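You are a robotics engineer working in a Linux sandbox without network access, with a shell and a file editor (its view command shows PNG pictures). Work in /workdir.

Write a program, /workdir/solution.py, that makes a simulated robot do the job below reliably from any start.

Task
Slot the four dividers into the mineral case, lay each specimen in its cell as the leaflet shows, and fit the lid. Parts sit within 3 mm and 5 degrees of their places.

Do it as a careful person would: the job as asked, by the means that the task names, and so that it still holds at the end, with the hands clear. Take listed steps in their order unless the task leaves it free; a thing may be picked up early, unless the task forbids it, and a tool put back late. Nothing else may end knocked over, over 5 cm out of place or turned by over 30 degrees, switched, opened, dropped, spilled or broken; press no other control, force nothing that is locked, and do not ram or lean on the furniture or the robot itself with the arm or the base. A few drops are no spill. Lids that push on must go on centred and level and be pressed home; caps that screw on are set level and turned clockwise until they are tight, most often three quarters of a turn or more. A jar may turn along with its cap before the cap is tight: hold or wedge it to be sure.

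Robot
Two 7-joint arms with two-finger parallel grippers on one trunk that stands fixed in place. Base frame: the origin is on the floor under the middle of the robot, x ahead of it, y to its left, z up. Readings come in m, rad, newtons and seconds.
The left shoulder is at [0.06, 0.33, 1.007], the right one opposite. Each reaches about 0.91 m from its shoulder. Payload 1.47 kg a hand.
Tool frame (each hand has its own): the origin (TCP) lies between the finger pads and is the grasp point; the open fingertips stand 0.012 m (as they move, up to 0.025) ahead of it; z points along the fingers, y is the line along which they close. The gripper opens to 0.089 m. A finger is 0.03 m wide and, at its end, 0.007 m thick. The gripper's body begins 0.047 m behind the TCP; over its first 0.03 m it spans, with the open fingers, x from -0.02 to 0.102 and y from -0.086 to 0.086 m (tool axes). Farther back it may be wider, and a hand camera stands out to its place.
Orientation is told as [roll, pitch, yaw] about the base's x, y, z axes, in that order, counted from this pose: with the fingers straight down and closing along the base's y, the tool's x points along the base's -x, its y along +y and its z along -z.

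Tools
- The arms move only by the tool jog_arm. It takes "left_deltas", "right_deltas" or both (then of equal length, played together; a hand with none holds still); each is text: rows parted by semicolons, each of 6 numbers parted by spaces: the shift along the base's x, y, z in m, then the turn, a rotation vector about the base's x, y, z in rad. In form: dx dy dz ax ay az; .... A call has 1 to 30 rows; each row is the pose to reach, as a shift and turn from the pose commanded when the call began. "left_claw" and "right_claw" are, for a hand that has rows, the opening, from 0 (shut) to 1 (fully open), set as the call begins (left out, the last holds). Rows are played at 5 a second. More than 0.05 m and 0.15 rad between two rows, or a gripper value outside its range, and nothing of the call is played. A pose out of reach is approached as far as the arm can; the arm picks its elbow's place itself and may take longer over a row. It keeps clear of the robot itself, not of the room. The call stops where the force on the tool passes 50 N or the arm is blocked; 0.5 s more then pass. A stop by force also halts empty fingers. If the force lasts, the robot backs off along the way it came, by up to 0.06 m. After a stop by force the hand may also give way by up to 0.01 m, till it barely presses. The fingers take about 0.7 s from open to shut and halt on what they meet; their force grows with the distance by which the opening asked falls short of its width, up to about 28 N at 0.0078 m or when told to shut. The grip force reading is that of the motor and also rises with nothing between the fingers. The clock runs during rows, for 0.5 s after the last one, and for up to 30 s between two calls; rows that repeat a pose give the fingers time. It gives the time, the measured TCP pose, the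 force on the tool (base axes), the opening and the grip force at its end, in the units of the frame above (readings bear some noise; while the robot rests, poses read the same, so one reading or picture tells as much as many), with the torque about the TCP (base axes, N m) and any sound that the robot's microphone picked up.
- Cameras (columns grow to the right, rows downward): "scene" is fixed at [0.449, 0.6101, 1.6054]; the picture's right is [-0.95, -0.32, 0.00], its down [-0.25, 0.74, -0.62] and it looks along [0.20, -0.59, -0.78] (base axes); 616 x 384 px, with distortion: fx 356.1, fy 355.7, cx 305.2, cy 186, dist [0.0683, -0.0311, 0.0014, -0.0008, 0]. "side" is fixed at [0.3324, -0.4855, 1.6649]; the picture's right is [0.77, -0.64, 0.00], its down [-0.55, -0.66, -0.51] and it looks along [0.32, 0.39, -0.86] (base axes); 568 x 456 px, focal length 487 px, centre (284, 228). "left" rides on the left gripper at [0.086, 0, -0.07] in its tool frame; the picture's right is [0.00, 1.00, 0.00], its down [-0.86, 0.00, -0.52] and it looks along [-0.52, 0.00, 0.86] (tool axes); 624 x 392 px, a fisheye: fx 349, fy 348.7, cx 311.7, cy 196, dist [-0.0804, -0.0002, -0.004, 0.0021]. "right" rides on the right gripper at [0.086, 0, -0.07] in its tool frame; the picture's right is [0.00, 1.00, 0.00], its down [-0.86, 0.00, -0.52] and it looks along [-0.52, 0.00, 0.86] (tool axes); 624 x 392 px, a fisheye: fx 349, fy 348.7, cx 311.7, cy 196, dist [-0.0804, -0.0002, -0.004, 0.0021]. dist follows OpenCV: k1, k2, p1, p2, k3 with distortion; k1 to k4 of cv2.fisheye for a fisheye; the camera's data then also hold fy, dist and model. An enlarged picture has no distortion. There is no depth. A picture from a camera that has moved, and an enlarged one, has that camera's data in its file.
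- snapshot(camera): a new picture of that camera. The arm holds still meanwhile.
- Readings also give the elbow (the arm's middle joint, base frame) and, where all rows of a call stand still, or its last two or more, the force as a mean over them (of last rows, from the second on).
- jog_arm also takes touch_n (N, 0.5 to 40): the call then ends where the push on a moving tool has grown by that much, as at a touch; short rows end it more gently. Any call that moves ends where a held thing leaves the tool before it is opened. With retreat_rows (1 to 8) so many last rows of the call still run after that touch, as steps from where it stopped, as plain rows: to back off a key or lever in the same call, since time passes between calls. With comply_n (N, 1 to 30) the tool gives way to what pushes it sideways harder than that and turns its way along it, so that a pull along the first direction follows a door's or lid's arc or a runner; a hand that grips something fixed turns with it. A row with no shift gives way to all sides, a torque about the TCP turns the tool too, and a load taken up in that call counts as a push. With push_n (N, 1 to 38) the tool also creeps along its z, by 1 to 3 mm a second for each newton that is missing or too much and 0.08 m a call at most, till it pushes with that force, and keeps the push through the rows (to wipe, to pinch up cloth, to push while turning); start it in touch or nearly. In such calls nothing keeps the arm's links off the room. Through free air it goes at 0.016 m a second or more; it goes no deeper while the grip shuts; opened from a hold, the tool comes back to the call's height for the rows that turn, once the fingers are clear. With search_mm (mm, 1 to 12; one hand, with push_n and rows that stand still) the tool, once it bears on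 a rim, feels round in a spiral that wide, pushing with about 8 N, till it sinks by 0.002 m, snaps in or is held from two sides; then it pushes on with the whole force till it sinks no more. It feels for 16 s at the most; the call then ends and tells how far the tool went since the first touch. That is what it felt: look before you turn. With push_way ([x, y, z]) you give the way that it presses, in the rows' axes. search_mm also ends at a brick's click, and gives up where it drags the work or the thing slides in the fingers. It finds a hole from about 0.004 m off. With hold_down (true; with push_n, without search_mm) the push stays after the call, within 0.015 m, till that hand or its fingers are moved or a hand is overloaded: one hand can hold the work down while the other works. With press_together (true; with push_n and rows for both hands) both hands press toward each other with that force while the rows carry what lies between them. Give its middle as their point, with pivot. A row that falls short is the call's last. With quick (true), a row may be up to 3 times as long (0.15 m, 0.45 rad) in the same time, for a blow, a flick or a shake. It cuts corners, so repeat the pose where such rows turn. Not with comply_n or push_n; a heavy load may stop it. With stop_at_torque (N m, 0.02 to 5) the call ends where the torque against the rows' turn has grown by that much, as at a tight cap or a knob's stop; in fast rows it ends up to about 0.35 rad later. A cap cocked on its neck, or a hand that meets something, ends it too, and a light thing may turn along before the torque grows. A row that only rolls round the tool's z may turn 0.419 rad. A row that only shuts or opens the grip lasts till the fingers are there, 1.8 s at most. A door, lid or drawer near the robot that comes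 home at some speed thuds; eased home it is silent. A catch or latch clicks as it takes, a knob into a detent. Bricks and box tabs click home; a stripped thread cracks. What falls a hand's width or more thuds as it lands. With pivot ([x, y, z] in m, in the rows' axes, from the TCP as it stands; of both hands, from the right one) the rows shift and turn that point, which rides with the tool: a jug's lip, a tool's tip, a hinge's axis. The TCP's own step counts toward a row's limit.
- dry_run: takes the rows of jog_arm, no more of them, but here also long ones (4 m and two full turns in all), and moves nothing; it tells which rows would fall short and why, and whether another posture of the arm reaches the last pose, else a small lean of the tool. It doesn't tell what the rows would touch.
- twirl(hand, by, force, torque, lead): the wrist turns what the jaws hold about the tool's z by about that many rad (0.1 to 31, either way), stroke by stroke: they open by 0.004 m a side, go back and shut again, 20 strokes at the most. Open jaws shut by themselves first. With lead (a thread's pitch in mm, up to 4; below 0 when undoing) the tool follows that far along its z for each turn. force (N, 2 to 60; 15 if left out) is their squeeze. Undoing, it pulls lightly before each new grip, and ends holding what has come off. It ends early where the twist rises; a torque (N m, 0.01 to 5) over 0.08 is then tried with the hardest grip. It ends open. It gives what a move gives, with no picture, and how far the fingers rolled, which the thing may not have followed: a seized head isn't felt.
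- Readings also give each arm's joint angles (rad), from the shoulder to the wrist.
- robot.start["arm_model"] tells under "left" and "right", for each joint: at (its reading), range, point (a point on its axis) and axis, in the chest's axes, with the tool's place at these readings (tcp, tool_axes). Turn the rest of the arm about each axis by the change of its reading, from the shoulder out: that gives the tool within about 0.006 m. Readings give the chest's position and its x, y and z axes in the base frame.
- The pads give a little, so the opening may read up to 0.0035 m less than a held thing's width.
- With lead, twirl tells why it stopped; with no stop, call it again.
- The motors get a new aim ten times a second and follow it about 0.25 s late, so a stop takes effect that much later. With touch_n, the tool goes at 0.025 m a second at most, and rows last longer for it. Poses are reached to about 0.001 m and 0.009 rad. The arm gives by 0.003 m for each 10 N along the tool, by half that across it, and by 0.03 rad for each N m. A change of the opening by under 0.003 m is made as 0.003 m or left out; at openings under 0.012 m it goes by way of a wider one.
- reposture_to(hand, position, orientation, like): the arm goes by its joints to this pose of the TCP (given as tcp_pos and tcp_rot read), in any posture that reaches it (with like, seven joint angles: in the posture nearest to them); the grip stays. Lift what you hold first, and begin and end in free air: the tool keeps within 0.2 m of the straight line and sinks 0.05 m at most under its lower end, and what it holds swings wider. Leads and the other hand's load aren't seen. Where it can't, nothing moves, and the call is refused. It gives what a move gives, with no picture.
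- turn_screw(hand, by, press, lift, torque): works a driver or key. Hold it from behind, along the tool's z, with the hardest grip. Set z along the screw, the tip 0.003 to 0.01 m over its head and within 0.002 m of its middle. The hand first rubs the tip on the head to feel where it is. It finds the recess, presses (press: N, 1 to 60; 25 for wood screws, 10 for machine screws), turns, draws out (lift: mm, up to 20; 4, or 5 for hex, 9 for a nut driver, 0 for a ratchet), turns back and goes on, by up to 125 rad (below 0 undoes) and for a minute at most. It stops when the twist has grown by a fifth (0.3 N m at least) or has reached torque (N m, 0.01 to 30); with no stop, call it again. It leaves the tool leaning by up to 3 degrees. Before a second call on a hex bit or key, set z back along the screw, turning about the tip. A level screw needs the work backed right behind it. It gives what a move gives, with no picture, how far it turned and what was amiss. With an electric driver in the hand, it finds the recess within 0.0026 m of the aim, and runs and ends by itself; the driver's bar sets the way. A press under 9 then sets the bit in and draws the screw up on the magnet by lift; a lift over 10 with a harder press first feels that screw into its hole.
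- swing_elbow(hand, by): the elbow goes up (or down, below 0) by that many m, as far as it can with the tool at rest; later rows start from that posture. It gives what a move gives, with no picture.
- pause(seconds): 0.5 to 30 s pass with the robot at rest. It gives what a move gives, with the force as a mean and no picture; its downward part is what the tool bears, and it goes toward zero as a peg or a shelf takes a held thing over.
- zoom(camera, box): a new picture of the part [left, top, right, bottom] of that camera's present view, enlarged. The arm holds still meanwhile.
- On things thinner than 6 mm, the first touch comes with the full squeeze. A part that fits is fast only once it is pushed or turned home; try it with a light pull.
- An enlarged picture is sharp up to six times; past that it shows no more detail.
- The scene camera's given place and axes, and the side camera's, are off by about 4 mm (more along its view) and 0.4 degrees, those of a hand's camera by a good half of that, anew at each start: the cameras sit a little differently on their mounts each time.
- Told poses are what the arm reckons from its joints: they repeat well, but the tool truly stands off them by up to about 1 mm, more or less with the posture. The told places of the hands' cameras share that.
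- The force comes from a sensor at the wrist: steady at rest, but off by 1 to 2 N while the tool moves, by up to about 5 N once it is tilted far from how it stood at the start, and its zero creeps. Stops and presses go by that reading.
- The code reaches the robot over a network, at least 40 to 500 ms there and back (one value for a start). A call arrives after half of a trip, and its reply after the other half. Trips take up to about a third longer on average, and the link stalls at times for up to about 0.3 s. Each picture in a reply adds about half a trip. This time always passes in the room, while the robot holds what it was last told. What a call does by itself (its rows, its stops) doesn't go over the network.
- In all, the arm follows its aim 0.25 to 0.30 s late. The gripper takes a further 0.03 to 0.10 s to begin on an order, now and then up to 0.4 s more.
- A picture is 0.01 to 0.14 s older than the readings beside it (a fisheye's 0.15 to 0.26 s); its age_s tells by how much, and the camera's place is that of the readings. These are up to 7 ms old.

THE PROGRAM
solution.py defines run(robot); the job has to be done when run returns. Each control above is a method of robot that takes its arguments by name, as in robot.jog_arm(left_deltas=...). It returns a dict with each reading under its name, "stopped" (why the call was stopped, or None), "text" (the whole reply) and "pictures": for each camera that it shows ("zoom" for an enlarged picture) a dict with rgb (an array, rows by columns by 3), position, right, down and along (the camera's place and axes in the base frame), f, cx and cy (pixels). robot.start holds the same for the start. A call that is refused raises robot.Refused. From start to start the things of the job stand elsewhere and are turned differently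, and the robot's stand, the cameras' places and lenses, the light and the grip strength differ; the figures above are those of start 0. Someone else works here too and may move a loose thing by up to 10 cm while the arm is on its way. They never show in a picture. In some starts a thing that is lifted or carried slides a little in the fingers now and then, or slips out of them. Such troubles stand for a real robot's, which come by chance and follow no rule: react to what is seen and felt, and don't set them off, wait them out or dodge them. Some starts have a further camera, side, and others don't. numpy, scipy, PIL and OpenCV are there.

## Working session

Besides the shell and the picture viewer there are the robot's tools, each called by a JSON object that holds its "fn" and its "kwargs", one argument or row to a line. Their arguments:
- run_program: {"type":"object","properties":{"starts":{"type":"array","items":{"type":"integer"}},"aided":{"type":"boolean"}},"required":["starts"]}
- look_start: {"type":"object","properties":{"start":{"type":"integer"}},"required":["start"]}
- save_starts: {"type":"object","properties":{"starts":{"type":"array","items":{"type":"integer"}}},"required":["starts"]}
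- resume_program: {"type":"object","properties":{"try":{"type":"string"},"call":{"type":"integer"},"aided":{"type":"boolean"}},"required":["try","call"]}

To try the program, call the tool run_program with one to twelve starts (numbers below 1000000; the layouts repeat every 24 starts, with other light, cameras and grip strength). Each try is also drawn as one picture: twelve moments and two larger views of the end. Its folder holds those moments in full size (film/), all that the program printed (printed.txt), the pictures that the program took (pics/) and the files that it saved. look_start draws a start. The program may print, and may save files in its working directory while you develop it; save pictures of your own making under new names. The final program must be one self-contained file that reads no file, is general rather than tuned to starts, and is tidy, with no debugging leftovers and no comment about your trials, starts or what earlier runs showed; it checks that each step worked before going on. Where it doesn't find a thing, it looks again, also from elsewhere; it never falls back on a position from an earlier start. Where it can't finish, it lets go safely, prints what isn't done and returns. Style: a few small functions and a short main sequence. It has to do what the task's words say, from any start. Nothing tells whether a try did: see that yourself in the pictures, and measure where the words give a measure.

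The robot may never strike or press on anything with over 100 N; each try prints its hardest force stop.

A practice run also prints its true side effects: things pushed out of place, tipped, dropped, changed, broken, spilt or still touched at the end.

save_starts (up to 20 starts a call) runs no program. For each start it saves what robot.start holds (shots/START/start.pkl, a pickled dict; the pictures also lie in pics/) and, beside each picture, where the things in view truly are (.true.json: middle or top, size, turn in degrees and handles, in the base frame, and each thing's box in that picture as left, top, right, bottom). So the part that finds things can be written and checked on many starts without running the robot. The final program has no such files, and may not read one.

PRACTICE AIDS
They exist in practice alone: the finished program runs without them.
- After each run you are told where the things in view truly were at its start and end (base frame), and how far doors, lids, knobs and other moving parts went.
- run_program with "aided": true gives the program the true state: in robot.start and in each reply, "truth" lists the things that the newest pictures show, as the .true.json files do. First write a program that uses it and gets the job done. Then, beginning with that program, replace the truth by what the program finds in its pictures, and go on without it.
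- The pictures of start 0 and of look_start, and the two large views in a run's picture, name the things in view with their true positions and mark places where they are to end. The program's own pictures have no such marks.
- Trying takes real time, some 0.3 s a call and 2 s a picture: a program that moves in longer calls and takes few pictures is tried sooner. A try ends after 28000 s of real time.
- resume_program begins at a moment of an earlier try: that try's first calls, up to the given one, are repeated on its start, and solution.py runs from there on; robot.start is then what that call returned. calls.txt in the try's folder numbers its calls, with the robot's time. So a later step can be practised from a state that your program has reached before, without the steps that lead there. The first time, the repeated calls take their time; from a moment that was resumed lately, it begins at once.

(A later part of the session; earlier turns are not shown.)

```bash
cd /workdir && cat src/kit.py
```

```text
# ---------------------------------------------------------------- the parts

Grips = namedtuple("Grips", "take hold width cost")  # tool poses on a part: as it is taken and once it is held


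def pinch(heading, pitch, tips, width):
    """Tool poses, turned and pitched about the closing line, with the middle of the fingertips at these points."""
    return pose(tips, np.outer(heading, UP)) @ pose(turn=np.outer(-pitch, (0, 1, 0))) @ DOWN @ pose(-tip(width) * UP)


class Part:
    """A rigid thing: its convex solids, what shows of it, its places in the case and where it was last seen."""
    yaws = np.radians(np.arange(-90, 90, 3))
    distance, zenith, span = 0.26, 0.45, 0.34  # how it is looked at
    slack = (0.01, 0.01, 0.01, 0.05, 0.05, 0.05)
    reaches = (0.012, 0.006, 0.003, 0.0015, 0.001)
    proof = 0.55                              # the share of its outline that has to be seen
    leeway = np.zeros(6)                      # how far beside its place it may be set
    play = np.ones(3)                         # the axes along which it can lie beside its place
    easy = 20                                 # the cost of a move up to which no better one is sought
    pose = None

    def bodies(self):
        return [] if self.pose is None else [put(self.pose, corners) for corners in self.solids]

    def screens(self):
        """The solids that hide what is behind them."""
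        return self.bodies()

    def guesses(self, views):
        return [self.pose]

    def rightings(self, tilt):
        """The angles by which it may be turned back toward upright in one move."""
        return [tilt] if tilt < 0.9 else [min(tilt, 1.4), 0.9, 0.5]

    def best(self, views, guesses, slack, marks=None):
        """The pose that explains the views best, and how well; the first guess is the likeliest."""
        fits = [fit(views, T, marks or self.marks, slack, self.reaches) for T in guesses]
        return fits[np.argmax([support + 0.05 * (index == 0) for index, (_, support) in enumerate(fits)])]

    def measure(self, views, guesses=None):
        return self.best(views, guesses or self.guesses(views), self.slack)

    def refine(self, views, slack):
        """The pose within this slack of the last one that explains the views, and how well."""
        return fit(views, self.pose, self.marks, slack, self.reaches[1:])


class Board(Part):
    """The craft board, with the table, the leaflet behind it and the bench on its right."""
    name, colours, height = "board", ["board"], 0.0
    stencils = [ring((0.32, 0.78), 0.012, 1) + ring((0.344, 0.804), 0.012, -1)]
    yaws = np.radians(np.arange(-30, 31, 2))
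    slack = (0.02, 0.02, 0.001, 0.001, 0.001, 0.05)
    marks = [(box((0.32, 0.78, 0.008), (0, 0, -0.004)), -3 * WARM)]
    solids = [marks[0][0], box((2, 2, 0.01), (0, 0, -0.013)), box((0.8, 0.4, 0.18), (0.28, -0.78, 0.08)),
              np.r_[box((0.2, 1.1, 0), (0.29, 0, 0)), box((0.05, 0.5, 0), (0.37, 0, 0.28))]]
    area = box((0.39, 1.1, 0.01), (-0.01, 0, 0))

    def screens(self):
        return []


class Case(Part):
    name, colours, height = "case", PALE, 0.0
    cells = list(product((0.06, 0, -0.06), (-0.068, 0, 0.068)))
    stencils = [ring((0.176, 0.2), 0.03, 1) + ring((0.206, 0.23), 0.015, -1)]
    slack = (0.01, 0.01, 0.008, 0.02, 0.02, 0.05)
    solids = frame((0.198, 0.222, RIM), 0.011, (0, 0, RIM / 2)) + [box((0.198, 0.222, FLOOR), (0, 0, FLOOR / 2))]

    def __init__(self):
        self.marks = [(box((0.198, 0.222, RIM), (0, 0, RIM / 2)), WARM)]
        for name, cell in list(zip(SPECIMENS, self.cells))[1:]:
            step = np.log(np.add(COLOURS[name], 12) / np.add(COLOURS["lining"], 12))
            self.marks.append((box((0.0141, 0.0238, 0), (*cell, 0.009)), 1.5 * step / (step @ step)))

    def screens(self):
        return self.bodies()[:-1]

    def guesses(self, views):
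        return [self.pose @ pose(turn=turn * UP) for turn in (0, np.pi)]


class Divider(Part):
    colours, height = PALE, 0.012
    slack = (0.01, 0.01, 0.01, 0.3, 0.1, 0.05)
    slide = (0.01, 0.0002, 0.01, 0.002, 0.1, 0.001)  # how it may shift in the fingers
    zenith, release, elbowroom, play = 0.65, 0.012, 0.01, (0, 1, 1)
    lead, press = 0.022, 6.0                 # the depth of its guides and the force to seat it

    def __init__(self, name, length, middle, yaw):
        self.name, self.length = name, length
        self.places = pose((*middle, FLOOR + self.height), (yaw * UP, (yaw + np.pi) * UP))
        self.solids = [box((length, 0.004, 0.024))]
        self.marks = [(self.solids[0], None)]
        self.notches = [(side * 0.034, 0, 0.007) if length > 0.2 else (side * 0.03, 0, -0.007) for side in (-1, 1)]
        thirds = [[((length / 3, width), (along, across), weight) for width, across, weight in
                   ((0.006, 0, 0.8), (0.024, 0, 0.3), (0.004, -0.02, -0.55), (0.004, 0.02, -0.55))]
                  for along in (-length / 3, 0, length / 3)]
        ends = [[((length, 0.006), (0, 0), 0.5), ((0.01, 0.006), (side * (length / 2 - 0.006), 0), 0.5),
                 ((0.01, 0.006), (side * (length / 2 + 0.008), 0), -0.5)] for side in (-1, 1)]
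        self.stencils = thirds + ends

    def shading(self, T, eye):
        """The long faces that show to an eye: the upper one is brighter than all round it, a side is yellower."""
        size, sight = np.ptp(self.solids[0], axis=0), put(inv(T), eye)[1:] / norm(eye - T[:3, 3])
        for normal, width in zip(np.eye(3)[1:] * np.sign(sight)[:, None], abs(sight) * (0.024, 0.004)):
            if width > 0.001:
                yield box(size * (normal == 0), normal * size / 2), BRIGHT if T[2, :3] @ normal > 0.7 else YELLOW

    def guesses(self, views):
        """The last pose, and poses near it, standing or fallen, that are pale and lie along lines in the views."""
        rails, core = box((self.length, 0.004, 0.024), step=(0.018, 1, 1)), box((self.length, 0, 0.016), step=(0.03, 1, 1))
        gaps = [np.where(view.free, 1 - np.exp(-view.line_gaps(self.pose[:3, 3]) / 0.003), 0.5) for view in views]
        pale = [sum(map(likeness(view.rgb[::3, ::3]).get, PALE)) for view in views]
        level = pose([*self.pose[:2, 3], BOARD], np.arctan2(self.pose[1, 0], self.pose[0, 0]) * UP)

        def poses(shares, scope):
            *at, yaw, pitch, roll = between(shares, *np.outer((1, 1, 0, 7, 3, 0), (-scope, scope))
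                                            + [(0, 0), (0, 0), (-0.006, 0.055), (0, 0), (0, 0), (-2, 2)])
            return level @ pose(np.transpose(at), Rotation.from_euler("ZYX", np.c_[yaw, pitch, roll]).as_rotvec())

        def cost(T):
            return sum(np.average(sample(gap, view.pixels(put(T, rails)), 0.5), 1,
                                  (put(inv(T), view.camera[None, :3, 3]) * rails > 0)[..., 1:].any(2))
                       - sample(like, view.pixels(put(T, core)) / 3, 0.5).mean(1) / 2
                       for view, gap, like in zip(views, gaps, pale))
        return [self.pose] + [poses(search(lambda shares: cost(poses(shares, scope)), 6), scope)[0]
                              for scope in np.linspace(0.015, 0.085, 8)]

    def notching(self, view, T):
        """How much its colour is broken where it has its notches in this pose."""
        facing = (0, 0.002 * np.sign(put(inv(T), view.camera[:3, 3])[1]), 0)
        colour, seen = view.colours(view.pixels(put(T, [box((0.02, 0, 0), notch, 0.001) + facing for notch in self.notches])))
        level = np.log(colour + 12)
        return (norm(level - np.median(level, 1, keepdims=True), axis=2) * seen).max(1).min()

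    def measure(self, views, guesses=None):
        return self.best(views, guesses or self.guesses(views), self.slack, self.shading)

    def best(self, views, guesses, slack, marks=None):
        """The best pose, turned over if the notches show on the other edge."""
        T, support = super().best(views, guesses, slack, marks)
        both = T @ pose(turn=[(0, 0, 0), (np.pi, 0, 0)])
        return max(both, key=lambda T: np.mean([self.notching(view, T) for view in views]) + 0.1 * T[2, 2]), support

    def rightings(self, tilt):
        """One that has fallen stays so, and one that stands on its head is toppled."""
        return [tilt if tilt < 1 else tilt - np.pi / 2 if tilt < 2.15 else 0.5]

    def grips(self, start, shares):
        if abs(start[2, 2]) < 0.55:
            return self.edge_grips(pose(turn=(-np.sign(start[2, 1]) * np.pi / 2, 0, 0)), shares)
        return self.face_grips(pose(turn=(np.pi * (start[2, 2] < 0), 0, 0)), shares)

    def face_grips(self, upright, shares):
        """Pinches on its faces. A leaning hand tips the divider, which its holder allows by 0.12 rad."""
        side, pitch, lean, along, height = between(shares, (0, 1), (-0.25, 0.6), (-0.4, 0.4), (-0.012, 0.012), (-0.009, 0.004))
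        height += 0.015 * abs(np.sin(pitch))
        holds = pinch(np.pi * side.round(), pitch, np.c_[along, 0 * along, height], 0.004)
        middle = height / 2 + 0.006
        pivot = np.outer(middle - (middle + 0.012) * 0.12 / np.maximum(abs(lean), 0.12), UP)
        takes = pose(pivot, np.outer(lean, (1, 0, 0))) @ pose(-pivot) @ holds
        costs = 12 * abs(lean) + 30 * abs(along) + 100 * abs(height + 0.006 - 0.02 * abs(lean)) + abs(pitch - 0.25)
        return Grips(upright @ takes, upright @ holds, 0.004 + 0 * pitch, costs + 1e3 * (height > 0.006))

    def edge_grips(self, flat, shares):
        """Pinches across its edges as it lies flat, far enough from its middle to leave that free."""
        side, pitch, lean, along = between(shares, (0, 1), (-0.4, 0.4), (-0.09, 0.09), (-0.025, 0.025))
        height = -0.002 + 0.015 * abs(np.sin(pitch)) + 0.012 * abs(lean)
        holds = flat @ pinch(np.pi * side.round(), pitch, np.c_[along + 0.052 * np.sign(along), 0 * along, height], 0.024)
        takes = flat @ pose(turn=np.outer(lean, (1, 0, 0))) @ inv(flat) @ holds
        return Grips(takes, holds, 0.024 + 0 * pitch, 40 * abs(lean) + 30 * abs(along) + 20 * abs(pitch))

    def holders(self):
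        """The blocks on the board between which it stands at first."""
        return [put(self.pose, box((0.024, 0.022, 0.008), (side * (self.length / 2 - 0.028), 0, -0.008)))
                for side in (-1, 1)]


class Lid(Part):
    name, colours, height = "lid", ["frame"], 0.013
    places = pose((0, 0, RIM + 0.008), (0 * UP, np.pi * UP))
    stencils = [ring((0.198, 0.222), 0.02, 1) + ring((0.158, 0.182), 0.01, -0.5) + ring((0.218, 0.242), 0.01, -0.5)]
    slack = (0.01, 0.01, 0.01, 0.1, 0.1, 0.05)
    slide = (0.003, 0.003, 0.003, 0.05, 0.05, 0.05)
    release, elbowroom = 0.012, 0.0
    lead, press = 0.003, 15.0
    solids = [box((0.198, 0.222, 0.013), (0, 0, -0.0065)), box((0.02, 0.02, 0.02), (0, 0, 0.01))]
    marks = [(box((0.198, 0.222, 0.008), (0, 0, -0.004)), WARM), (box((0.1594, 0.1834, 0)), -WARM)]

    def screens(self):
        bars = frame((0.198, 0.222, 0.013), 0.02, (0, 0, -0.0065))
        return [] if self.pose is None else [put(self.pose, corners) for corners in bars + self.solids[1:]]

    def guesses(self, views):
        return [nudge(self.pose, rise * UP, turn * UP) for rise in (0, 0.035) for turn in (0, np.pi / 2)]

    def grips(self, start, shares):
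        """Pinches on its knob."""
        heading, pitch = between(shares, (-np.pi, np.pi), (-0.2, 0.6))
        ahead = 0.007 * np.tan(pitch)
        tips = np.c_[ahead * np.cos(heading), ahead * np.sin(heading), 0.002 + 0.015 * abs(np.sin(pitch))]
        holds = pinch(heading, pitch, tips, 0.02)
        return Grips(holds, holds, 0.02 + 0 * pitch, abs(pitch))


class Specimen(Part):
    height, yaws = 0.0105, [0.0]
    distance, span = 0.19, 0.1
    stencils = [[((0.026, 0.026), (0, 0), 1.5), ((0.056, 0.056), (0, 0), -1.5)]]
    slack = (0.004, 0.004, 0.004, 0.15, 0.15, 0.2)
    reaches, proof = (0.003, 0.002, 0.001, 0.0007, 0.0005), 0.48
    slide = (0.003, 0.003, 0.003, 0.15, 0.15, 0.15)
    release, elbowroom = 0.0025, 0.04
    lead, easy, leeway = -1, 4, (0.0012, 0.0012, 0, 0.05, 0.05, 0.03)
    turns = np.r_[Rotation.from_rotvec(np.outer(np.arange(0, 6.28, 0.05), UP)).as_matrix(),
                  Rotation.random(30000, random_state=1).as_matrix()]

    def __init__(self, name, cell):
        self.name, self.colours = name, [name]
        self.places = pose([(cell[0] + 0.003, cell[1], FLOOR + self.height)])
        self.solids = [np.array([corner.split(",") for corner in SPECIMENS[name].split()], float) / 1e4]
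        self.marks = [(self.solids[0], None)]

    def silhouette(self, view):
        """The planes that touch the specimen's outline, where its colour shows near its last place."""
        scale = view.scale(self.pose[:3, 3])
        grid = np.dstack(np.mgrid[-30:31, -30:31]) * 0.001
        colour, seen = view.colours(view.pixels(self.pose[:3, 3]) + grid * scale)
        score = cv2.GaussianBlur(likeness(colour)[self.name] * seen, (0, 0), 7) - 3 * norm(grid, axis=2)
        middle = view.pixels(self.pose[:3, 3]) + grid.reshape(-1, 2)[score.argmax()] * scale
        grid = np.dstack(np.meshgrid(np.arange(-90, 91), np.arange(-90, 91))) * 0.0003
        colour, seen = view.colours(middle + grid * scale)
        radius, level = norm(grid, axis=2), np.log(colour + 12)
        labels = np.uint8(np.select([radius < 0.005, ~seen, radius < 0.014, radius < 0.025], [1, 0, 3, 2]))
        grey = level.mean(2, keepdims=True)
        cv2.grabCut(np.uint8(np.clip(128 + 45 * (grey - 4.5) + 170 * (level - grey), 0, 255)), labels, None,
                    np.zeros((1, 65)), np.zeros((1, 65)), 3, cv2.GC_INIT_WITH_MASK)
        inside = cv2.morphologyEx(labels & 1, cv2.MORPH_OPEN, cv2.getStructuringElement(cv2.MORPH_ELLIPSE, (7, 7)))
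        blobs = cv2.connectedComponents(inside)[1]
        pixels = middle + grid[blobs == blobs[90, 90]] * scale
        normals = pose(turn=np.outer(np.arange(0, 6.28, 0.2), UP))[:, :2, 0]
        return view.tangents(pixels[(pixels @ normals.T).argmax(0)], normals)

    def guesses(self, views):
        """The last pose, and the turns of the specimen that best fill its silhouettes."""
        planes = np.vstack([self.silhouette(view) for view in views])
        across, offset = planes[:, :3], planes[:, 3] - planes[:, :3] @ self.pose[:3, 3]
        gaps = offset - np.vstack([(across @ turns @ self.solids[0].T).max(2) for turns in np.array_split(self.turns, 20)])
        shifts = gaps @ across @ inv(across.T @ across + 0.02 * np.eye(3))
        miss = np.minimum(abs(gaps - shifts @ across.T), 0.001).mean(1)
        best = np.r_[np.argsort(miss[:126])[:2], np.argsort(miss)[:8]]
        return [self.pose, *pose(self.pose[:3, 3] + shifts[best], Rotation.from_matrix(self.turns[best]).as_rotvec())]

    def grips(self, start, shares):
        """Grips from all sides, best where the corners that the pads meet lie opposite each other."""
        heading, pitch, roll, aside, beyond = between(shares, (-3.3, 3.3), (-0.6, 1.05), (-0.45, 0.45), (-0.009, 0.009), (0.001, 0.012))
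        turns = pose(turn=turn_of(inv(start))) @ pinch(heading, pitch, (0, 0, 0), 0) @ pose(turn=np.outer(roll, (1, 0, 0)))
        corners = self.solids[0] @ turns[:, :3, :3]
        across = corners[..., 1]
        weights = [np.exp(side * across / 0.0005)[..., None] for side in (-1, 1)]
        near, far = [(weight * corners).sum(1) / weight.sum(1) for weight in weights]
        width, turns[:, :3, 3] = np.ptp(across, axis=1), 0
        holds = turns @ pose(np.c_[(near + far)[:, 0] / 2 + aside, across.max(1) - width / 2,
                                   np.maximum(near, far)[:, 2] + beyond - tip(width)])
        lowest = put(holds, np.concatenate(fingers(width), 1))[..., 2].min(1) + self.height
        costs = (norm((far - near)[:, ::2], axis=1) / 0.008) ** 2 + 40 * abs(aside) + 200 * np.maximum(0.005 - beyond, 0)
        return Grips(holds, holds, width, costs + 800 * np.maximum(0.002 - lowest, 0) * (start[2, 2] > 0.7))
```

```bash
cd /workdir && cat src/arm.py src/job.py
```

```text
# ---------------------------------------------------------------- arms

PALM = [((0.046, 0.172, 0.06), (0.003, 0, -0.077)), ((0.09, 0.07, 0.06), (0.065, 0, -0.077)),
        ((0.11, 0.11, 0.2), (0, 0, -0.2))]          # gripper body, camera and wrist, as sizes and middles
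POSTURE = [-0.7, 0.3, 0.0, 1.6, 0.0, 1.3, 0.0]      # joint angles of a resting arm


def tip(width):
    """How far the fingertips stand ahead of the TCP at this opening."""
    return 0.025 - 2.5 * (width - 0.018) ** 2


def skin(size):
    """Points on a box's broad sides, and close together round its far end."""
    end = [box((*size[:2], 0), (0, 0, size[2] / 2), step) for step in ((0.0012, 1, 1), (1, 0.0012, 1))]
    return np.unique(np.vstack([box(size, step=(0.01, 1, 0.004)), *end]), axis=0)


def fingers(width, shape=box):
    """The convex pieces of both fingers in the tool's frame, at one opening or at each of several."""
    width = np.asarray(width)[..., None]
    return [shape(size) + np.stack([0 * width, side * (width / 2 + out), tip(width) - back], -1)
            for side in (-1, 1) for size, out, back in (((0.030, 0.007, 0.037), 0.0035, 0.0185),
                                                        ((0.015, 0.007, 0.031), 0.0102, 0.0215),
                                                        ((0.024, 0.02, 0.040), 0.008, 0.057))]


def hand(T, widths, shape=skin):
    """Points all over the fingers, the gripper's body and the wrist, for a stack of tool poses."""
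    body = np.vstack([box(size, middle, 0.045) for size, middle in PALM])
    return np.concatenate([put(T, np.concatenate(fingers(widths + np.zeros(len(T)), shape), 1)), put(T, body)], 1)


def raised(T, height):
    return nudge(T, max(0, height - T[2, 3]) * UP)


def backed(T, distance=0.05):
    """A tool pose drawn back along its fingers."""
    return T @ pose(-distance * UP)


class Arm:
    """One arm with its gripper, its camera and the part that it holds."""

    def __init__(self, robot, side):
        self.robot, self.side, self.sign = robot, side, 1 if side == "left" else -1
        self.shoulder = np.array([0.06, 0.33 * self.sign, 0]) + robot.start["chest position"]
        self.load, self.grip, self.parked = None, None, False
        self.read(robot.start)
        self.lens, self.mount, self.aim = robot.start["pictures"][side], np.eye(4), self.pose
        self.camera = inv(self.pose) @ camera_pose(self.lens)

    def read(self, reply):
        """Take in a reply's readings. What is held goes along with the hand, unless it has slipped out."""
        self.pose = pose(reply[self.side + "_tcp_pos"])
        self.pose[:3, :3] = Rotation.from_euler("xyz", reply[self.side + "_tcp_rot"]).as_matrix() * [-1, 1, -1]
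        self.width, self.joints, self.elbow = (reply[self.side + key] for key in ("_width", "_joint angles", "_elbow"))
        if self.load:
            self.load.pose = self.pose @ self.grip
            if self.width < 0.002 or "left the tool" in str(reply["stopped"]):
                self.load = None
        return reply

    def bodies(self):
        """The convex pieces of the hand, and the forearm."""
        forearm = np.r_[box((0.13, 0.13, 0.13), put(self.pose, -0.25 * UP)), box((0.13, 0.13, 0.13), self.elbow)]
        return [put(self.pose, piece) for piece in fingers(self.width) + [box(*piece) for piece in PALM]] + [forearm]

    def bearing(self, point):
        return np.arctan2(point[..., 1] - self.shoulder[1], point[..., 0] - self.shoulder[0])

    def room(self, T):
        """How far tool poses stay within the arm's reach and the wrist's travel; below 0 is beyond."""
        along = T[..., :3, 2]
        span = T[..., :3, 3] - 0.2468 * along - self.shoulder
        axial = (span * along).sum(-1)
        out = span - axial[..., None] * along
        stretch = np.hypot(axial, norm(out, axis=-1) - 0.076)
        roll = np.arctan2((out * T[..., :3, 1]).sum(-1), (out * T[..., :3, 0]).sum(-1))
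        bend = 2 * stretch - 0.245 - np.arcsin(axial / norm(span, axis=-1))
        return np.min([0.644 - stretch, (2.75 - abs(roll)) / 10, (bend - 0.2) / 10, (-along[..., 2] - 0.45) / 5], axis=0)

    def jog(self, poses, width=None, **how):
        """Play tool poses as rows; tells whether the arm got to the last one."""
        self.parked = False
        if width is not None:
            how[self.side + "_claw"] = float(np.clip(width / OPEN, 0, 1))
        for first in range(0, len(poses), 30):
            batch = poses[first:first + 30]
            rows = [np.r_[(T - self.aim)[:3, 3], turn_of(T @ inv(self.aim))] for T in batch]
            how[self.side + "_deltas"] = ";".join(" ".join(f"{value:.5f}" for value in row) for row in rows)
            stopped = self.read(self.robot.jog_arm(**how))["stopped"]
            # Rows count from the commanded pose; the readings scatter round it, so they only correct it in part.
            row = min(batch, key=lambda T: np.dot(apart(T, self.pose), (1, 0.1))) if stopped else batch[-1]
            miss = np.dot(apart(row, self.pose), (1, 0.1))
            self.aim = blend(row, self.pose, 0.25 if miss < 0.003 else 1.0)
            if stopped or miss > 0.007:
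                return False
        return True

    def move(self, *goals, pace=1.0, **how):
        """Go through tool poses in straight lines, turning the way that the wrist can."""
        rows, last = [], np.r_[self.aim[:3, 3], attitude(self.aim)]
        middle = self.bearing(last) + self.sign * self.joints[6]
        last[3] = middle + wrap(last[3] - middle)
        for goal in goals:
            new = np.r_[goal[:3, 3], attitude(goal)]
            new[3] = self.bearing(new) + wrap(new[3] - self.bearing(new))
            step = new - last
            count = int(max(norm(step[:3]) / 0.028, (abs(step[3]) + norm(step[4:])) / 0.08) / pace) + 1
            rows += [last + step * (1 - np.cos(np.pi * (i + 1) / count)) / 2 for i in range(count)]
            last = new
        return self.jog([tool_pose(row[:3], row[3], row[4:]) for row in rows + [last]], **how)

    def travel(self, goal, **how):
        """Go to a pose over all that stands on the table; an arm that falls short tries again from its rest."""
        for attempt in range(2):
            if attempt or abs(self.joints[2]) > 1.4:
                self.park()
            if self.move(raised(self.aim, 0.86), raised(goal, 0.86), goal, **how):
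                return True
        return False

    def feel(self, goal, force, step=0.00125):
        """Go straight to a pose until the hand feels this force; tells how far short of it it ended."""
        count = int(np.dot(apart(self.aim, goal), (1, 0.1)) / step) + 1
        self.jog(blend(self.aim, goal, np.r_[np.arange(count) + 1, count] / count), touch_n=force)
        return apart(self.pose, goal)[0]

    def open_to(self, width):
        self.jog([self.aim] * 2, width)

    def let_go(self, spare, distance=0.05):
        """Open the fingers by so much and draw them back."""
        self.load = None
        self.open_to(self.width + spare)
        self.move(backed(self.aim, distance), pace=0.2)

    def over(self, T, height=0.055):
        """A tool pose raised until all of the held part is at least this high above the board."""
        return nudge(T, max(0, BOARD + height - put(T @ self.grip, np.vstack(self.load.solids))[:, 2].min()) * UP)

    def park(self):
        """Go to a rest at the robot's side, and untwist the arm there."""
        if not self.parked:
            rest = tool_pose((0.48, 0.71 * self.sign, 1.03), 0.7 * self.sign)
            if not self.move(raised(self.aim, 0.92), rest) or abs(self.joints[2]) > 0.8:
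                self.read(self.robot.reposture_to(hand=self.side, position=rest[:3, 3].tolist(), like=POSTURE,
                                                  orientation=[0, 0, wrap(0.7 * self.sign + np.pi)]))
                self.aim = self.pose
        self.parked = True

    def zoom(self, frame):
        return self.robot.zoom(camera=self.side, box=frame)["pictures"]["zoom"]

    def look(self, point=None, span=None):
        """An enlarged view of what lies within this span about a point, or else the camera's whole view."""
        size = np.array(self.lens["rgb"].shape[1::-1])
        middle = half = size / 2
        if span:
            seen = put(inv(self.pose @ self.camera), point)
            half = np.clip(np.arctan(span / 2 / norm(seen)) * self.lens["f"], 52, 190)
            middle = np.clip(seen[:2] / norm(seen) * 1.03 * self.lens["f"] + middle, half, size - half)
        picture = self.zoom([int(v) for v in np.r_[middle - half, middle + half]])
        self.pose = camera_pose(picture) @ inv(self.camera)
        in_view = fingers(self.width) + [box((0.04, 0.16, 0.02), (0, 0, -0.057))]
        return View(picture, self.mount, [put(self.pose, piece) for piece in in_view])

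    def facing(self, T, point, distance):
        """Tool poses shifted so that a point lies at this distance in the middle of the camera's view."""
        camera = T @ self.camera
        return nudge(T, point - camera[..., :3, 3] - (distance * camera[..., :3, 2].T).T)

    def vantage(self, point, distance, azimuth, zenith, solids):
        """A pose within reach and clear of the solids from which the camera looks at a point about that way."""
        way = np.array([np.cos(azimuth) * np.sin(zenith), np.sin(azimuth) * np.sin(zenith), -np.cos(zenith)])

        def poses(shares):
            heading, x, y, back = between(shares, (-3.2, 3.2), (-0.9, 0.9), (-0.9, 0.9), (0, 0.25))
            return self.facing(tool_pose((0, 0, 0), heading, np.c_[x, y]), point, distance + back)

        def cost(shares):
            T = poses(shares)
            gaps = clearance(hand(nudge(T, -0.015 * UP), OPEN, box), solids)
            return (norm((T @ self.camera)[:, :3, 2] - way, axis=1) + 0.5 * (1 + T[:, 2, 2]) + 0.5 * shares[:, 3]
                    + 100 * np.maximum(0.015 - self.room(T), 0) + 1000 * (0.01 - gaps))
        return poses(search(cost, 4, 600))[0]


# ---------------------------------------------------------------- the job

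Move = namedtuple("Move", "cost arm goal take hold width opening")


def crowding(T, widths, solids):
    """The cost of tool poses at which the hand comes close to the solids."""
    gaps = clearance(hand(T, widths), solids)
    return 0.3 * (np.maximum(0.003 - gaps, 0) / 0.001) ** 2 + HOPELESS * (gaps < -0.0013)


class Job:
    """The robot's two arms and what they know of the things on the table."""

    def __init__(self, robot):
        self.arms = [Arm(robot, "left"), Arm(robot, "right")]
        self.board, self.case, self.lid = Board(), Case(), Lid()
        self.dividers = [Divider("far long divider", 0.207, (0.03, 0), np.pi / 2),
                         Divider("near long divider", 0.207, (-0.03, 0), np.pi / 2),
                         Divider("left short divider", 0.183, (0, 0.034), 0),
                         Divider("right short divider", 0.183, (0, -0.034), 0)]
        self.specimens = [Specimen(name, cell) for name, cell in zip(SPECIMENS, Case.cells)]
        self.things = [self.case, self.lid, *self.dividers, *self.specimens]
        self.holders, self.seated, self.sweeps, self.case_known = [], {}, 0, False

    def other(self, arm):
        return self.arms[arm is self.arms[0]]

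    def use(self, arm):
        """Get the other arm out of this one's way, unless it holds something."""
        if not self.other(arm).load:
            self.other(arm).park()
        return arm

    def busy(self, but=None):
        """The solids of an arm that holds something."""
        return [body for arm in self.arms if arm.load and arm is not but for body in arm.bodies()]

    def solids(self, but=None):
        return [body for thing in [self.board, *self.things] if thing is not but for body in thing.bodies()] + self.holders

    def upon(self, part, views, alone=False):
        """The views without what hides a part, or without all other things."""
        screens = [body for thing in self.things if thing is not part for body in thing.screens()]
        return [view.past(screens, None if alone else np.vstack(part.bodies())) for view in views]

    def inside(self, T):
        return (abs(inv(self.case.pose) @ T)[:3, 3] < (0.1, 0.11, 0.07)).all()

    # finding things

    def sweep(self):
        """Look down on the whole table, from other places each time."""
        views, shift = [], (0, 0.06, -0.06)[self.sweeps % 3]
        self.sweeps += 1
        for arm in sorted(self.arms, key=lambda arm: arm.parked):
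            for y in (0.46, 0.26, 0.07)[::1 if arm.parked else -1]:
                point = np.array([0.645 + shift, (y + shift / 2) * arm.sign, BOARD])
                T = tool_pose(point, -8 * shift * arm.sign, (0.42 + 2 * max(shift, 0), 0))
                self.use(arm).travel(arm.facing(T, point, 0.36), width=OPEN)
                views.append(arm.look(point, 1.0))
        return views

    def spot(self, part, chart, wrong=()):
        """Give a part the pose at which the chart shows it best."""
        chance = chart.under([put(self.board.pose, self.board.area)]) * (1.0 - chart.under(wrong))
        for thing in self.things:
            if thing is not part:
                chance *= 1 - chart.under(thing.bodies()) * (1 if isinstance(thing, Divider) and isinstance(part, Divider) else 0.6)
        part.pose = chart.find(part, chance)

    def survey(self):
        """Find roughly where everything lies that is not yet in the case."""
        views = self.sweep()
        chart, loose = Chart(views), [thing for thing in self.things if thing not in self.seated]
        if self.board.pose is None:
            self.board.pose = chart.find(self.board, 1)
            self.board.pose, _ = self.board.measure(self.upon(self.board, views))
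        else:
            loose.remove(self.case)
        for thing in loose:
            thing.pose = None
        for thing in loose:
            self.spot(thing, chart)

    def nearest(self, part):
        """The arm that is to look at a part; for the case, either will do."""
        return min(self.arms, key=lambda arm: norm(part.pose[:3, 3] - arm.shoulder) + 0.15 * self.inside(part.pose) * arm.parked)

    def views(self, part, arm, count=3):
        """Look at a part from all round."""
        point, views = part.pose[:3, 3], []
        sides = np.arctan2(part.pose[1, 0], part.pose[0, 0]) + np.pi * (0.5 + 2 * np.arange(count) / count)
        poses = [arm.vantage(point, part.distance, side, part.zenith, self.solids()) for side in sides]
        poses.sort(key=lambda T: wrap(attitude(T)[0] - arm.bearing(point)), reverse=arm.sign * arm.joints[6] > 0)
        for T in poses:
            self.use(arm).travel(T, width=OPEN)
            views.append(arm.look(point, part.span))
        return views

    def measure(self, part):
        """Measure a part near where it was last seen, and the case if it lies in it; tells whether it is there."""
        arm, last = self.nearest(part), part.pose
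        views = self.views(part, arm)
        part.pose, _ = part.measure(self.upon(part, views, isinstance(part, Divider)))
        (T, support), part.pose = part.measure(self.upon(part, views), [part.pose]), last
        if support > part.proof:
            self.settle(part, T)
            if part is not self.case and self.inside(T):
                self.follow_case(arm)
        return support > part.proof

    def settle(self, part, T):
        """Note a new pose of a part; what is seated goes along with the case."""
        if part is self.case:
            T, self.case_known = pose([*T[:2, 3], BOARD], yaw_of(T) * UP), True
            for content, place in self.seated.items():
                content.pose = T @ place
        part.pose = T

    def follow_case(self, arm):
        """Bring the case's pose up to date from where an arm stands; gives the views."""
        views = [arm.look(), arm.look(self.case.pose[:3, 3], 0.34)]
        T, support = self.case.refine(self.upon(self.case, views), (0.003, 0.003, 0.0003, 0.001, 0.001, 0.01))
        self.case_known = support > 0.5
        if self.case_known:
            self.settle(self.case, T)
        return views

    def locate(self, part):
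        """Measure a part, and search the table for it if it is not where it was."""
        if part.pose is not None and self.measure(part):
            return True
        for _ in range(3):
            chart, wrong = Chart(self.sweep()), []
            for _ in range(2):
                self.spot(part, chart, wrong)
                if part.pose is None:
                    break
                if self.measure(part):
                    return True
                wrong += part.bodies()
        return False

    def calibrate(self, arm):
        """Find how the camera truly sits on the hand, from views of the case that have to agree."""
        if self.case.pose is None:
            return False
        fits = [(view.camera, *self.case.measure([view])) for view in self.upon(self.case, self.views(self.case, arm, 5))]
        fits = [(camera, T) for camera, T, support in fits if support > 0.7]
        if len(fits) < 4:
            return False
        corners, start = box((0.15, 0.15, 0)), pose([*fits[0][1][:2, 3], BOARD], yaw_of(fits[0][1]) * UP)

        def misses(x):
            level = put(start @ pose([*x[6:8], 0], x[8] * UP), corners)
            seen = [put(camera @ pose(x[:3], x[3:6]) @ inv(camera) @ T, corners) - level for camera, T in fits]
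            return np.r_[np.ravel(seen), 0.2 * x[:6]]
        x = least_squares(misses, np.zeros(9)).x
        if misses(x).std() < 0.001:
            arm.mount = arm.mount @ pose(x[:3], x[3:6])
            self.settle(self.case, start @ pose([*x[6:8], 0], x[8] * UP))
        return misses(x).std() < 0.001

    def prepare(self):
        """Get to know the table and both cameras; tells whether that worked."""
        self.survey()
        self.holders = [block for divider in self.dividers if divider.pose is not None for block in divider.holders()]
        return all(self.calibrate(arm) or self.locate(self.case) and self.calibrate(arm)
                   for arm in sorted(self.arms, key=lambda arm: arm.parked))

    # choosing how to move a part

    def judge(self, part, start, goal, arm, shares):
        """The moves from one pose of a part to another that these shares stand for, with their costs."""
        grips, solids = part.grips(start, shares), self.solids(part)
        first, last, spare = start @ grips.take, goal @ grips.hold, 0.003 + 0.021 * shares[:, -1]
        room = np.min([arm.room(nudge(T, rise * UP)) for T in (first, last) for rise in (0, 0.06)], axis=0)
        costs = grips.cost + 60 * np.maximum(0.015 - room, 0) + 0.005 / spare + 0.2 * arm.parked
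        costs += sum(2 * (1 + T[:, 2, 2]) + 5 * T[:, 2, 1] ** 2 for T in (first, last)) + (room < 0.002) * 1e3 * (1 - room)
        able = costs < 1e3
        costs[able] += crowding(first[able], (grips.width + spare)[able], solids + self.busy())
        costs[able] += crowding(last[able], grips.width[able] + part.release, solids)
        return Move(costs, arm, goal, grips.take, grips.hold, grips.width, grips.width + spare)

    def plan(self, part, start, goals, arms=None):
        """The best way for one of the free arms to bring a part from a pose to one of the goals."""
        moves = []
        for arm, goal in product(arms or [arm for arm in self.arms if not arm.load], goals):
            best = search(lambda shares: self.judge(part, start, goal, arm, shares).cost, 6)
            cost, _, _, *grip = self.judge(part, start, goal, arm, best)
            moves.append(Move(cost[0], arm, goal, *(value[0] for value in grip)))
        return min(moves, key=lambda move: move.cost)

    def offer(self, part, start):
        """The best way to hold up a fallen divider by its edges, so that the other hand can take it by its faces."""
        point = (self.board.pose[0, 3] - 0.05, 0, 0.87)
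        return min((self.plan(part, start, pose(point, (arm.sign * np.pi / 4, 0, 0)) @ pose(turn=(0 * UP, np.pi * UP)), [arm])
                    for arm in self.arms), key=lambda move: move.cost)

    def onward(self, part, start):
        """The best move from a pose toward a part's place."""
        if isinstance(part, Divider) and abs(start[2, 2]) < 0.55:
            return self.offer(part, start)
        return self.plan(part, start, self.case.pose @ part.places)

    def rests(self, part, turn):
        """Free places on the board for a part that is turned so, the handiest first."""
        corners = np.vstack(part.solids)
        low, high, depth = corners.min(0), corners.max(0), put(turn, corners)[:, 2].min()
        spots = put(self.board.pose, box((0.26, 0.7, 0), step=0.02))
        spots = spots[np.argsort(norm(spots - (0.5, 0, 0), axis=1))]
        area = put(turn, box(high - low + part.elbowroom, (high + low) / 2, 0.015)) * (1, 1, 0) + 0.009 * UP
        free = clearance(spots[:, None] + area, self.solids(part)) > 0.008
        return [nudge(turn, spot - depth * UP) for spot in spots[free][:36:12]]

    def route(self, part):
        """The next move for a part: toward its place, or else to a rest from where that is easier."""
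        direct = self.onward(part, part.pose)
        if direct.cost < part.easy or self.busy():
            return direct
        tipping = np.cross(part.pose[:3, 2], UP)
        tilt = np.arctan2(norm(tipping), part.pose[2, 2])
        for righting, share in product(part.rightings(tilt), (1, 0.5, 0)):
            turn = pose(turn=tipping / (norm(tipping) + 1e-9) * righting) @ pose(turn=turn_of(part.pose))
            turn = nudge(turn, turn=share * min(wrap(yaw_of(self.case.pose @ part.places) - yaw_of(turn)), key=abs) * UP)
            for rest in self.rests(part, turn):
                move = self.plan(part, part.pose, [rest])
                if move.cost < min(direct.cost - 1, 20):
                    if 0 < righting < tilt or self.onward(part, rest).cost < min(direct.cost - 1.5, 20):
                        return move
                    if direct.cost < 2 * part.easy:
                        return direct
        return direct

    def aim(self, arm, goal):
        """The tool pose that sets the held part on a goal, or a little beside it where that frees the fingers."""
        part, solids = arm.load, self.solids(arm.load)

        def poses(shares):
            offsets = (2 * shares - 1) * part.leeway
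            return goal @ pose(offsets[:, :3], offsets[:, 3:]) @ inv(arm.grip)

        def cost(shares):
            T = poses(shares)
            return 12 * norm(shares - 0.5, axis=1) ** 2 + crowding(T, arm.width + part.release, solids) + HOPELESS * (arm.room(T) < -0.003)
        best = search(cost, 6, 200)
        return poses(best)[0] if cost(best)[0] < HOPELESS else None

    # moving a part

    def take(self, part, move):
        """Grip a part, on the table or in the other hand; tells whether it is held."""
        arm, giver = self.use(move.arm), self.other(move.arm)
        if not arm.travel(backed(part.pose @ move.take, 0.1 if giver.load else 0.05), width=move.opening):
            return False
        if not giver.load:
            views = self.upon(part, [arm.look(part.pose[:3, 3], part.span)])
            T, support = part.refine(views, (0.002, 0.002, 0.0005, 0.005, 0.005, 0.02))
            if support < 0.8 * part.proof:
                return False
            part.pose = T
        goal = part.pose @ move.take
        arm.move(backed(goal, 0.04))
        if arm.feel(goal, 3.0, 0.003) < 0.003 or arm.feel(goal, 3.0) < 0.003:
            arm.open_to(0)
            if -0.003 < arm.width - move.width < 0.005:
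                slip = inv(arm.pose) @ goal
                arm.load, arm.grip = part, pose(slip[:3, 3] * (1, 0, 1), turn_of(slip) * (0, 1, 0)) @ inv(move.hold)
        if not arm.load:
            arm.let_go(move.opening - arm.width)
        if giver.load:
            giver.open_to(0)
        if giver.load and arm.load:
            giver.let_go(0.016, 0.1)
        return arm.load is not None

    def spotter(self, arm):
        """A view of a held divider from the other hand, set right by the case; its own hand sees only its edge."""
        eye, point = self.other(arm), arm.load.pose[:3, 3] - 0.02 * UP
        azimuth = -eye.sign * (0.4 + abs(arm.load.pose[0, 0]))
        eye.travel(eye.vantage(point, 0.4, azimuth, 0.85, self.solids() + self.busy()), width=OPEN)
        view = eye.look(point, 0.3).past(arm.bodies()[:-1], point[None])
        T, support = self.case.refine(self.upon(self.case, [view]), (0.003, 0.003, 0.003, 0.002, 0.002, 0.004))
        if support > 0.5:
            view.camera = self.case.pose @ inv(T) @ view.camera
        return view

    def sight(self, arm):
        """Measure the case under a hand and how its part lies in the fingers; tells whether both were seen."""
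        part, views = arm.load, self.follow_case(arm)
        if not self.case_known:
            return False
        if part is not self.lid:
            views = [self.spotter(arm) if isinstance(part, Divider) else arm.look(part.pose[:3, 3], 0.07)]
        slides = np.array([pose(drop * UP, (0, tilt, 0)) for drop, tilt in product((0, 0.004), (0, -0.12, 0.12))])
        T, support = part.best(self.upon(part, views), arm.pose @ slides @ arm.grip, part.slide)
        if support > part.proof:
            part.pose, arm.grip = T, inv(arm.pose) @ T
        return support > part.proof

    def lay(self, arm, goal):
        """Carry the held part to a goal and lower it by touch, trying anew where it catches; tells whether it is out of the hand."""
        part, seating, place = arm.load, self.inside(goal), inv(self.case.pose) @ goal
        for _ in range(12 if seating else 3):
            end = self.aim(arm, goal)
            if end is None:
                break
            self.use(arm).move(arm.over(arm.aim), arm.over(end), pace=0.6)
            if arm.load and seating:
                goal = self.case.pose @ place
                end = self.aim(arm, self.case.pose @ place) if self.sight(arm) else None
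            if end is None or not arm.load or not arm.move(arm.over(end, RIM + 0.004)):
                break
            left = arm.feel(nudge(end, -0.003 * UP), 2.0) - 0.003
            if arm.load and seating and left < part.lead:
                left = arm.feel(nudge(end, -0.008 * UP), part.press, 0.001) - 0.008
            if left < 0.0025 or not arm.load:
                arm.let_go(part.release)
                break
        return not arm.load

    def put_down(self, arm, home=None):
        """Free a hand of its part: back where it lay, or on a free place, or else right where it is."""
        goals = [] if home is None or self.inside(home) or home[2, 3] > 0.85 else [home]
        if not any(self.lay(arm, goal) for goal in goals + self.rests(arm.load, pose(turn=turn_of(arm.load.pose)))):
            arm.feel(nudge(arm.aim, (BOARD - arm.aim[2, 3]) * UP), 2.0)
            arm.let_go(0.01)

    def carry(self, part, move):
        """Make a move. A part that is to change hands stays held."""
        arm, home = move.arm, part.pose
        if self.take(part, move):
            if move.goal[2, 3] > 0.85:
                arm.travel(move.goal @ inv(arm.grip), pace=0.6)
            elif not self.lay(arm, move.goal):
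                self.put_down(arm, home)

    def in_place(self, part, share=1.0):
        """Whether a part is where it belongs, within this share of the tolerance."""
        for goal in self.case.pose @ part.places:
            off = inv(goal) @ part.pose
            shift, corner = off[:3, 3] * part.play, (put(off, part.solids[0]) - part.solids[0]) * part.play
            if max(norm(shift) / 0.003, norm(turn_of(off)) / np.radians(5), norm(corner, axis=1).max() / 0.004) < share:
                return True
        return False

    def install(self, part):
        """Bring a part to its place and see that it is there."""
        self.seated.pop(part, None)
        for attempt in range(12):
            if not self.busy() and not (self.locate(part) and (self.case_known or self.locate(self.case))):
                return False
            if self.in_place(part, 0.75 if attempt < 6 else 1.0):
                self.seated[part] = inv(self.case.pose) @ part.pose
                return True
            move = self.route(part)
            if move.cost > HOPELESS:
                return False
            self.carry(part, move)
        return False

    def finish(self):
        for arm in self.arms:
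            if arm.load:
                self.put_down(arm)
        for arm in self.arms:
            arm.park()


def run(robot):
    job = Job(robot)
    if job.prepare():
        for part in job.dividers + job.specimens + [job.lid]:
            if not job.install(part):
                print("Not done:", part.name)
                break
    job.finish()
```

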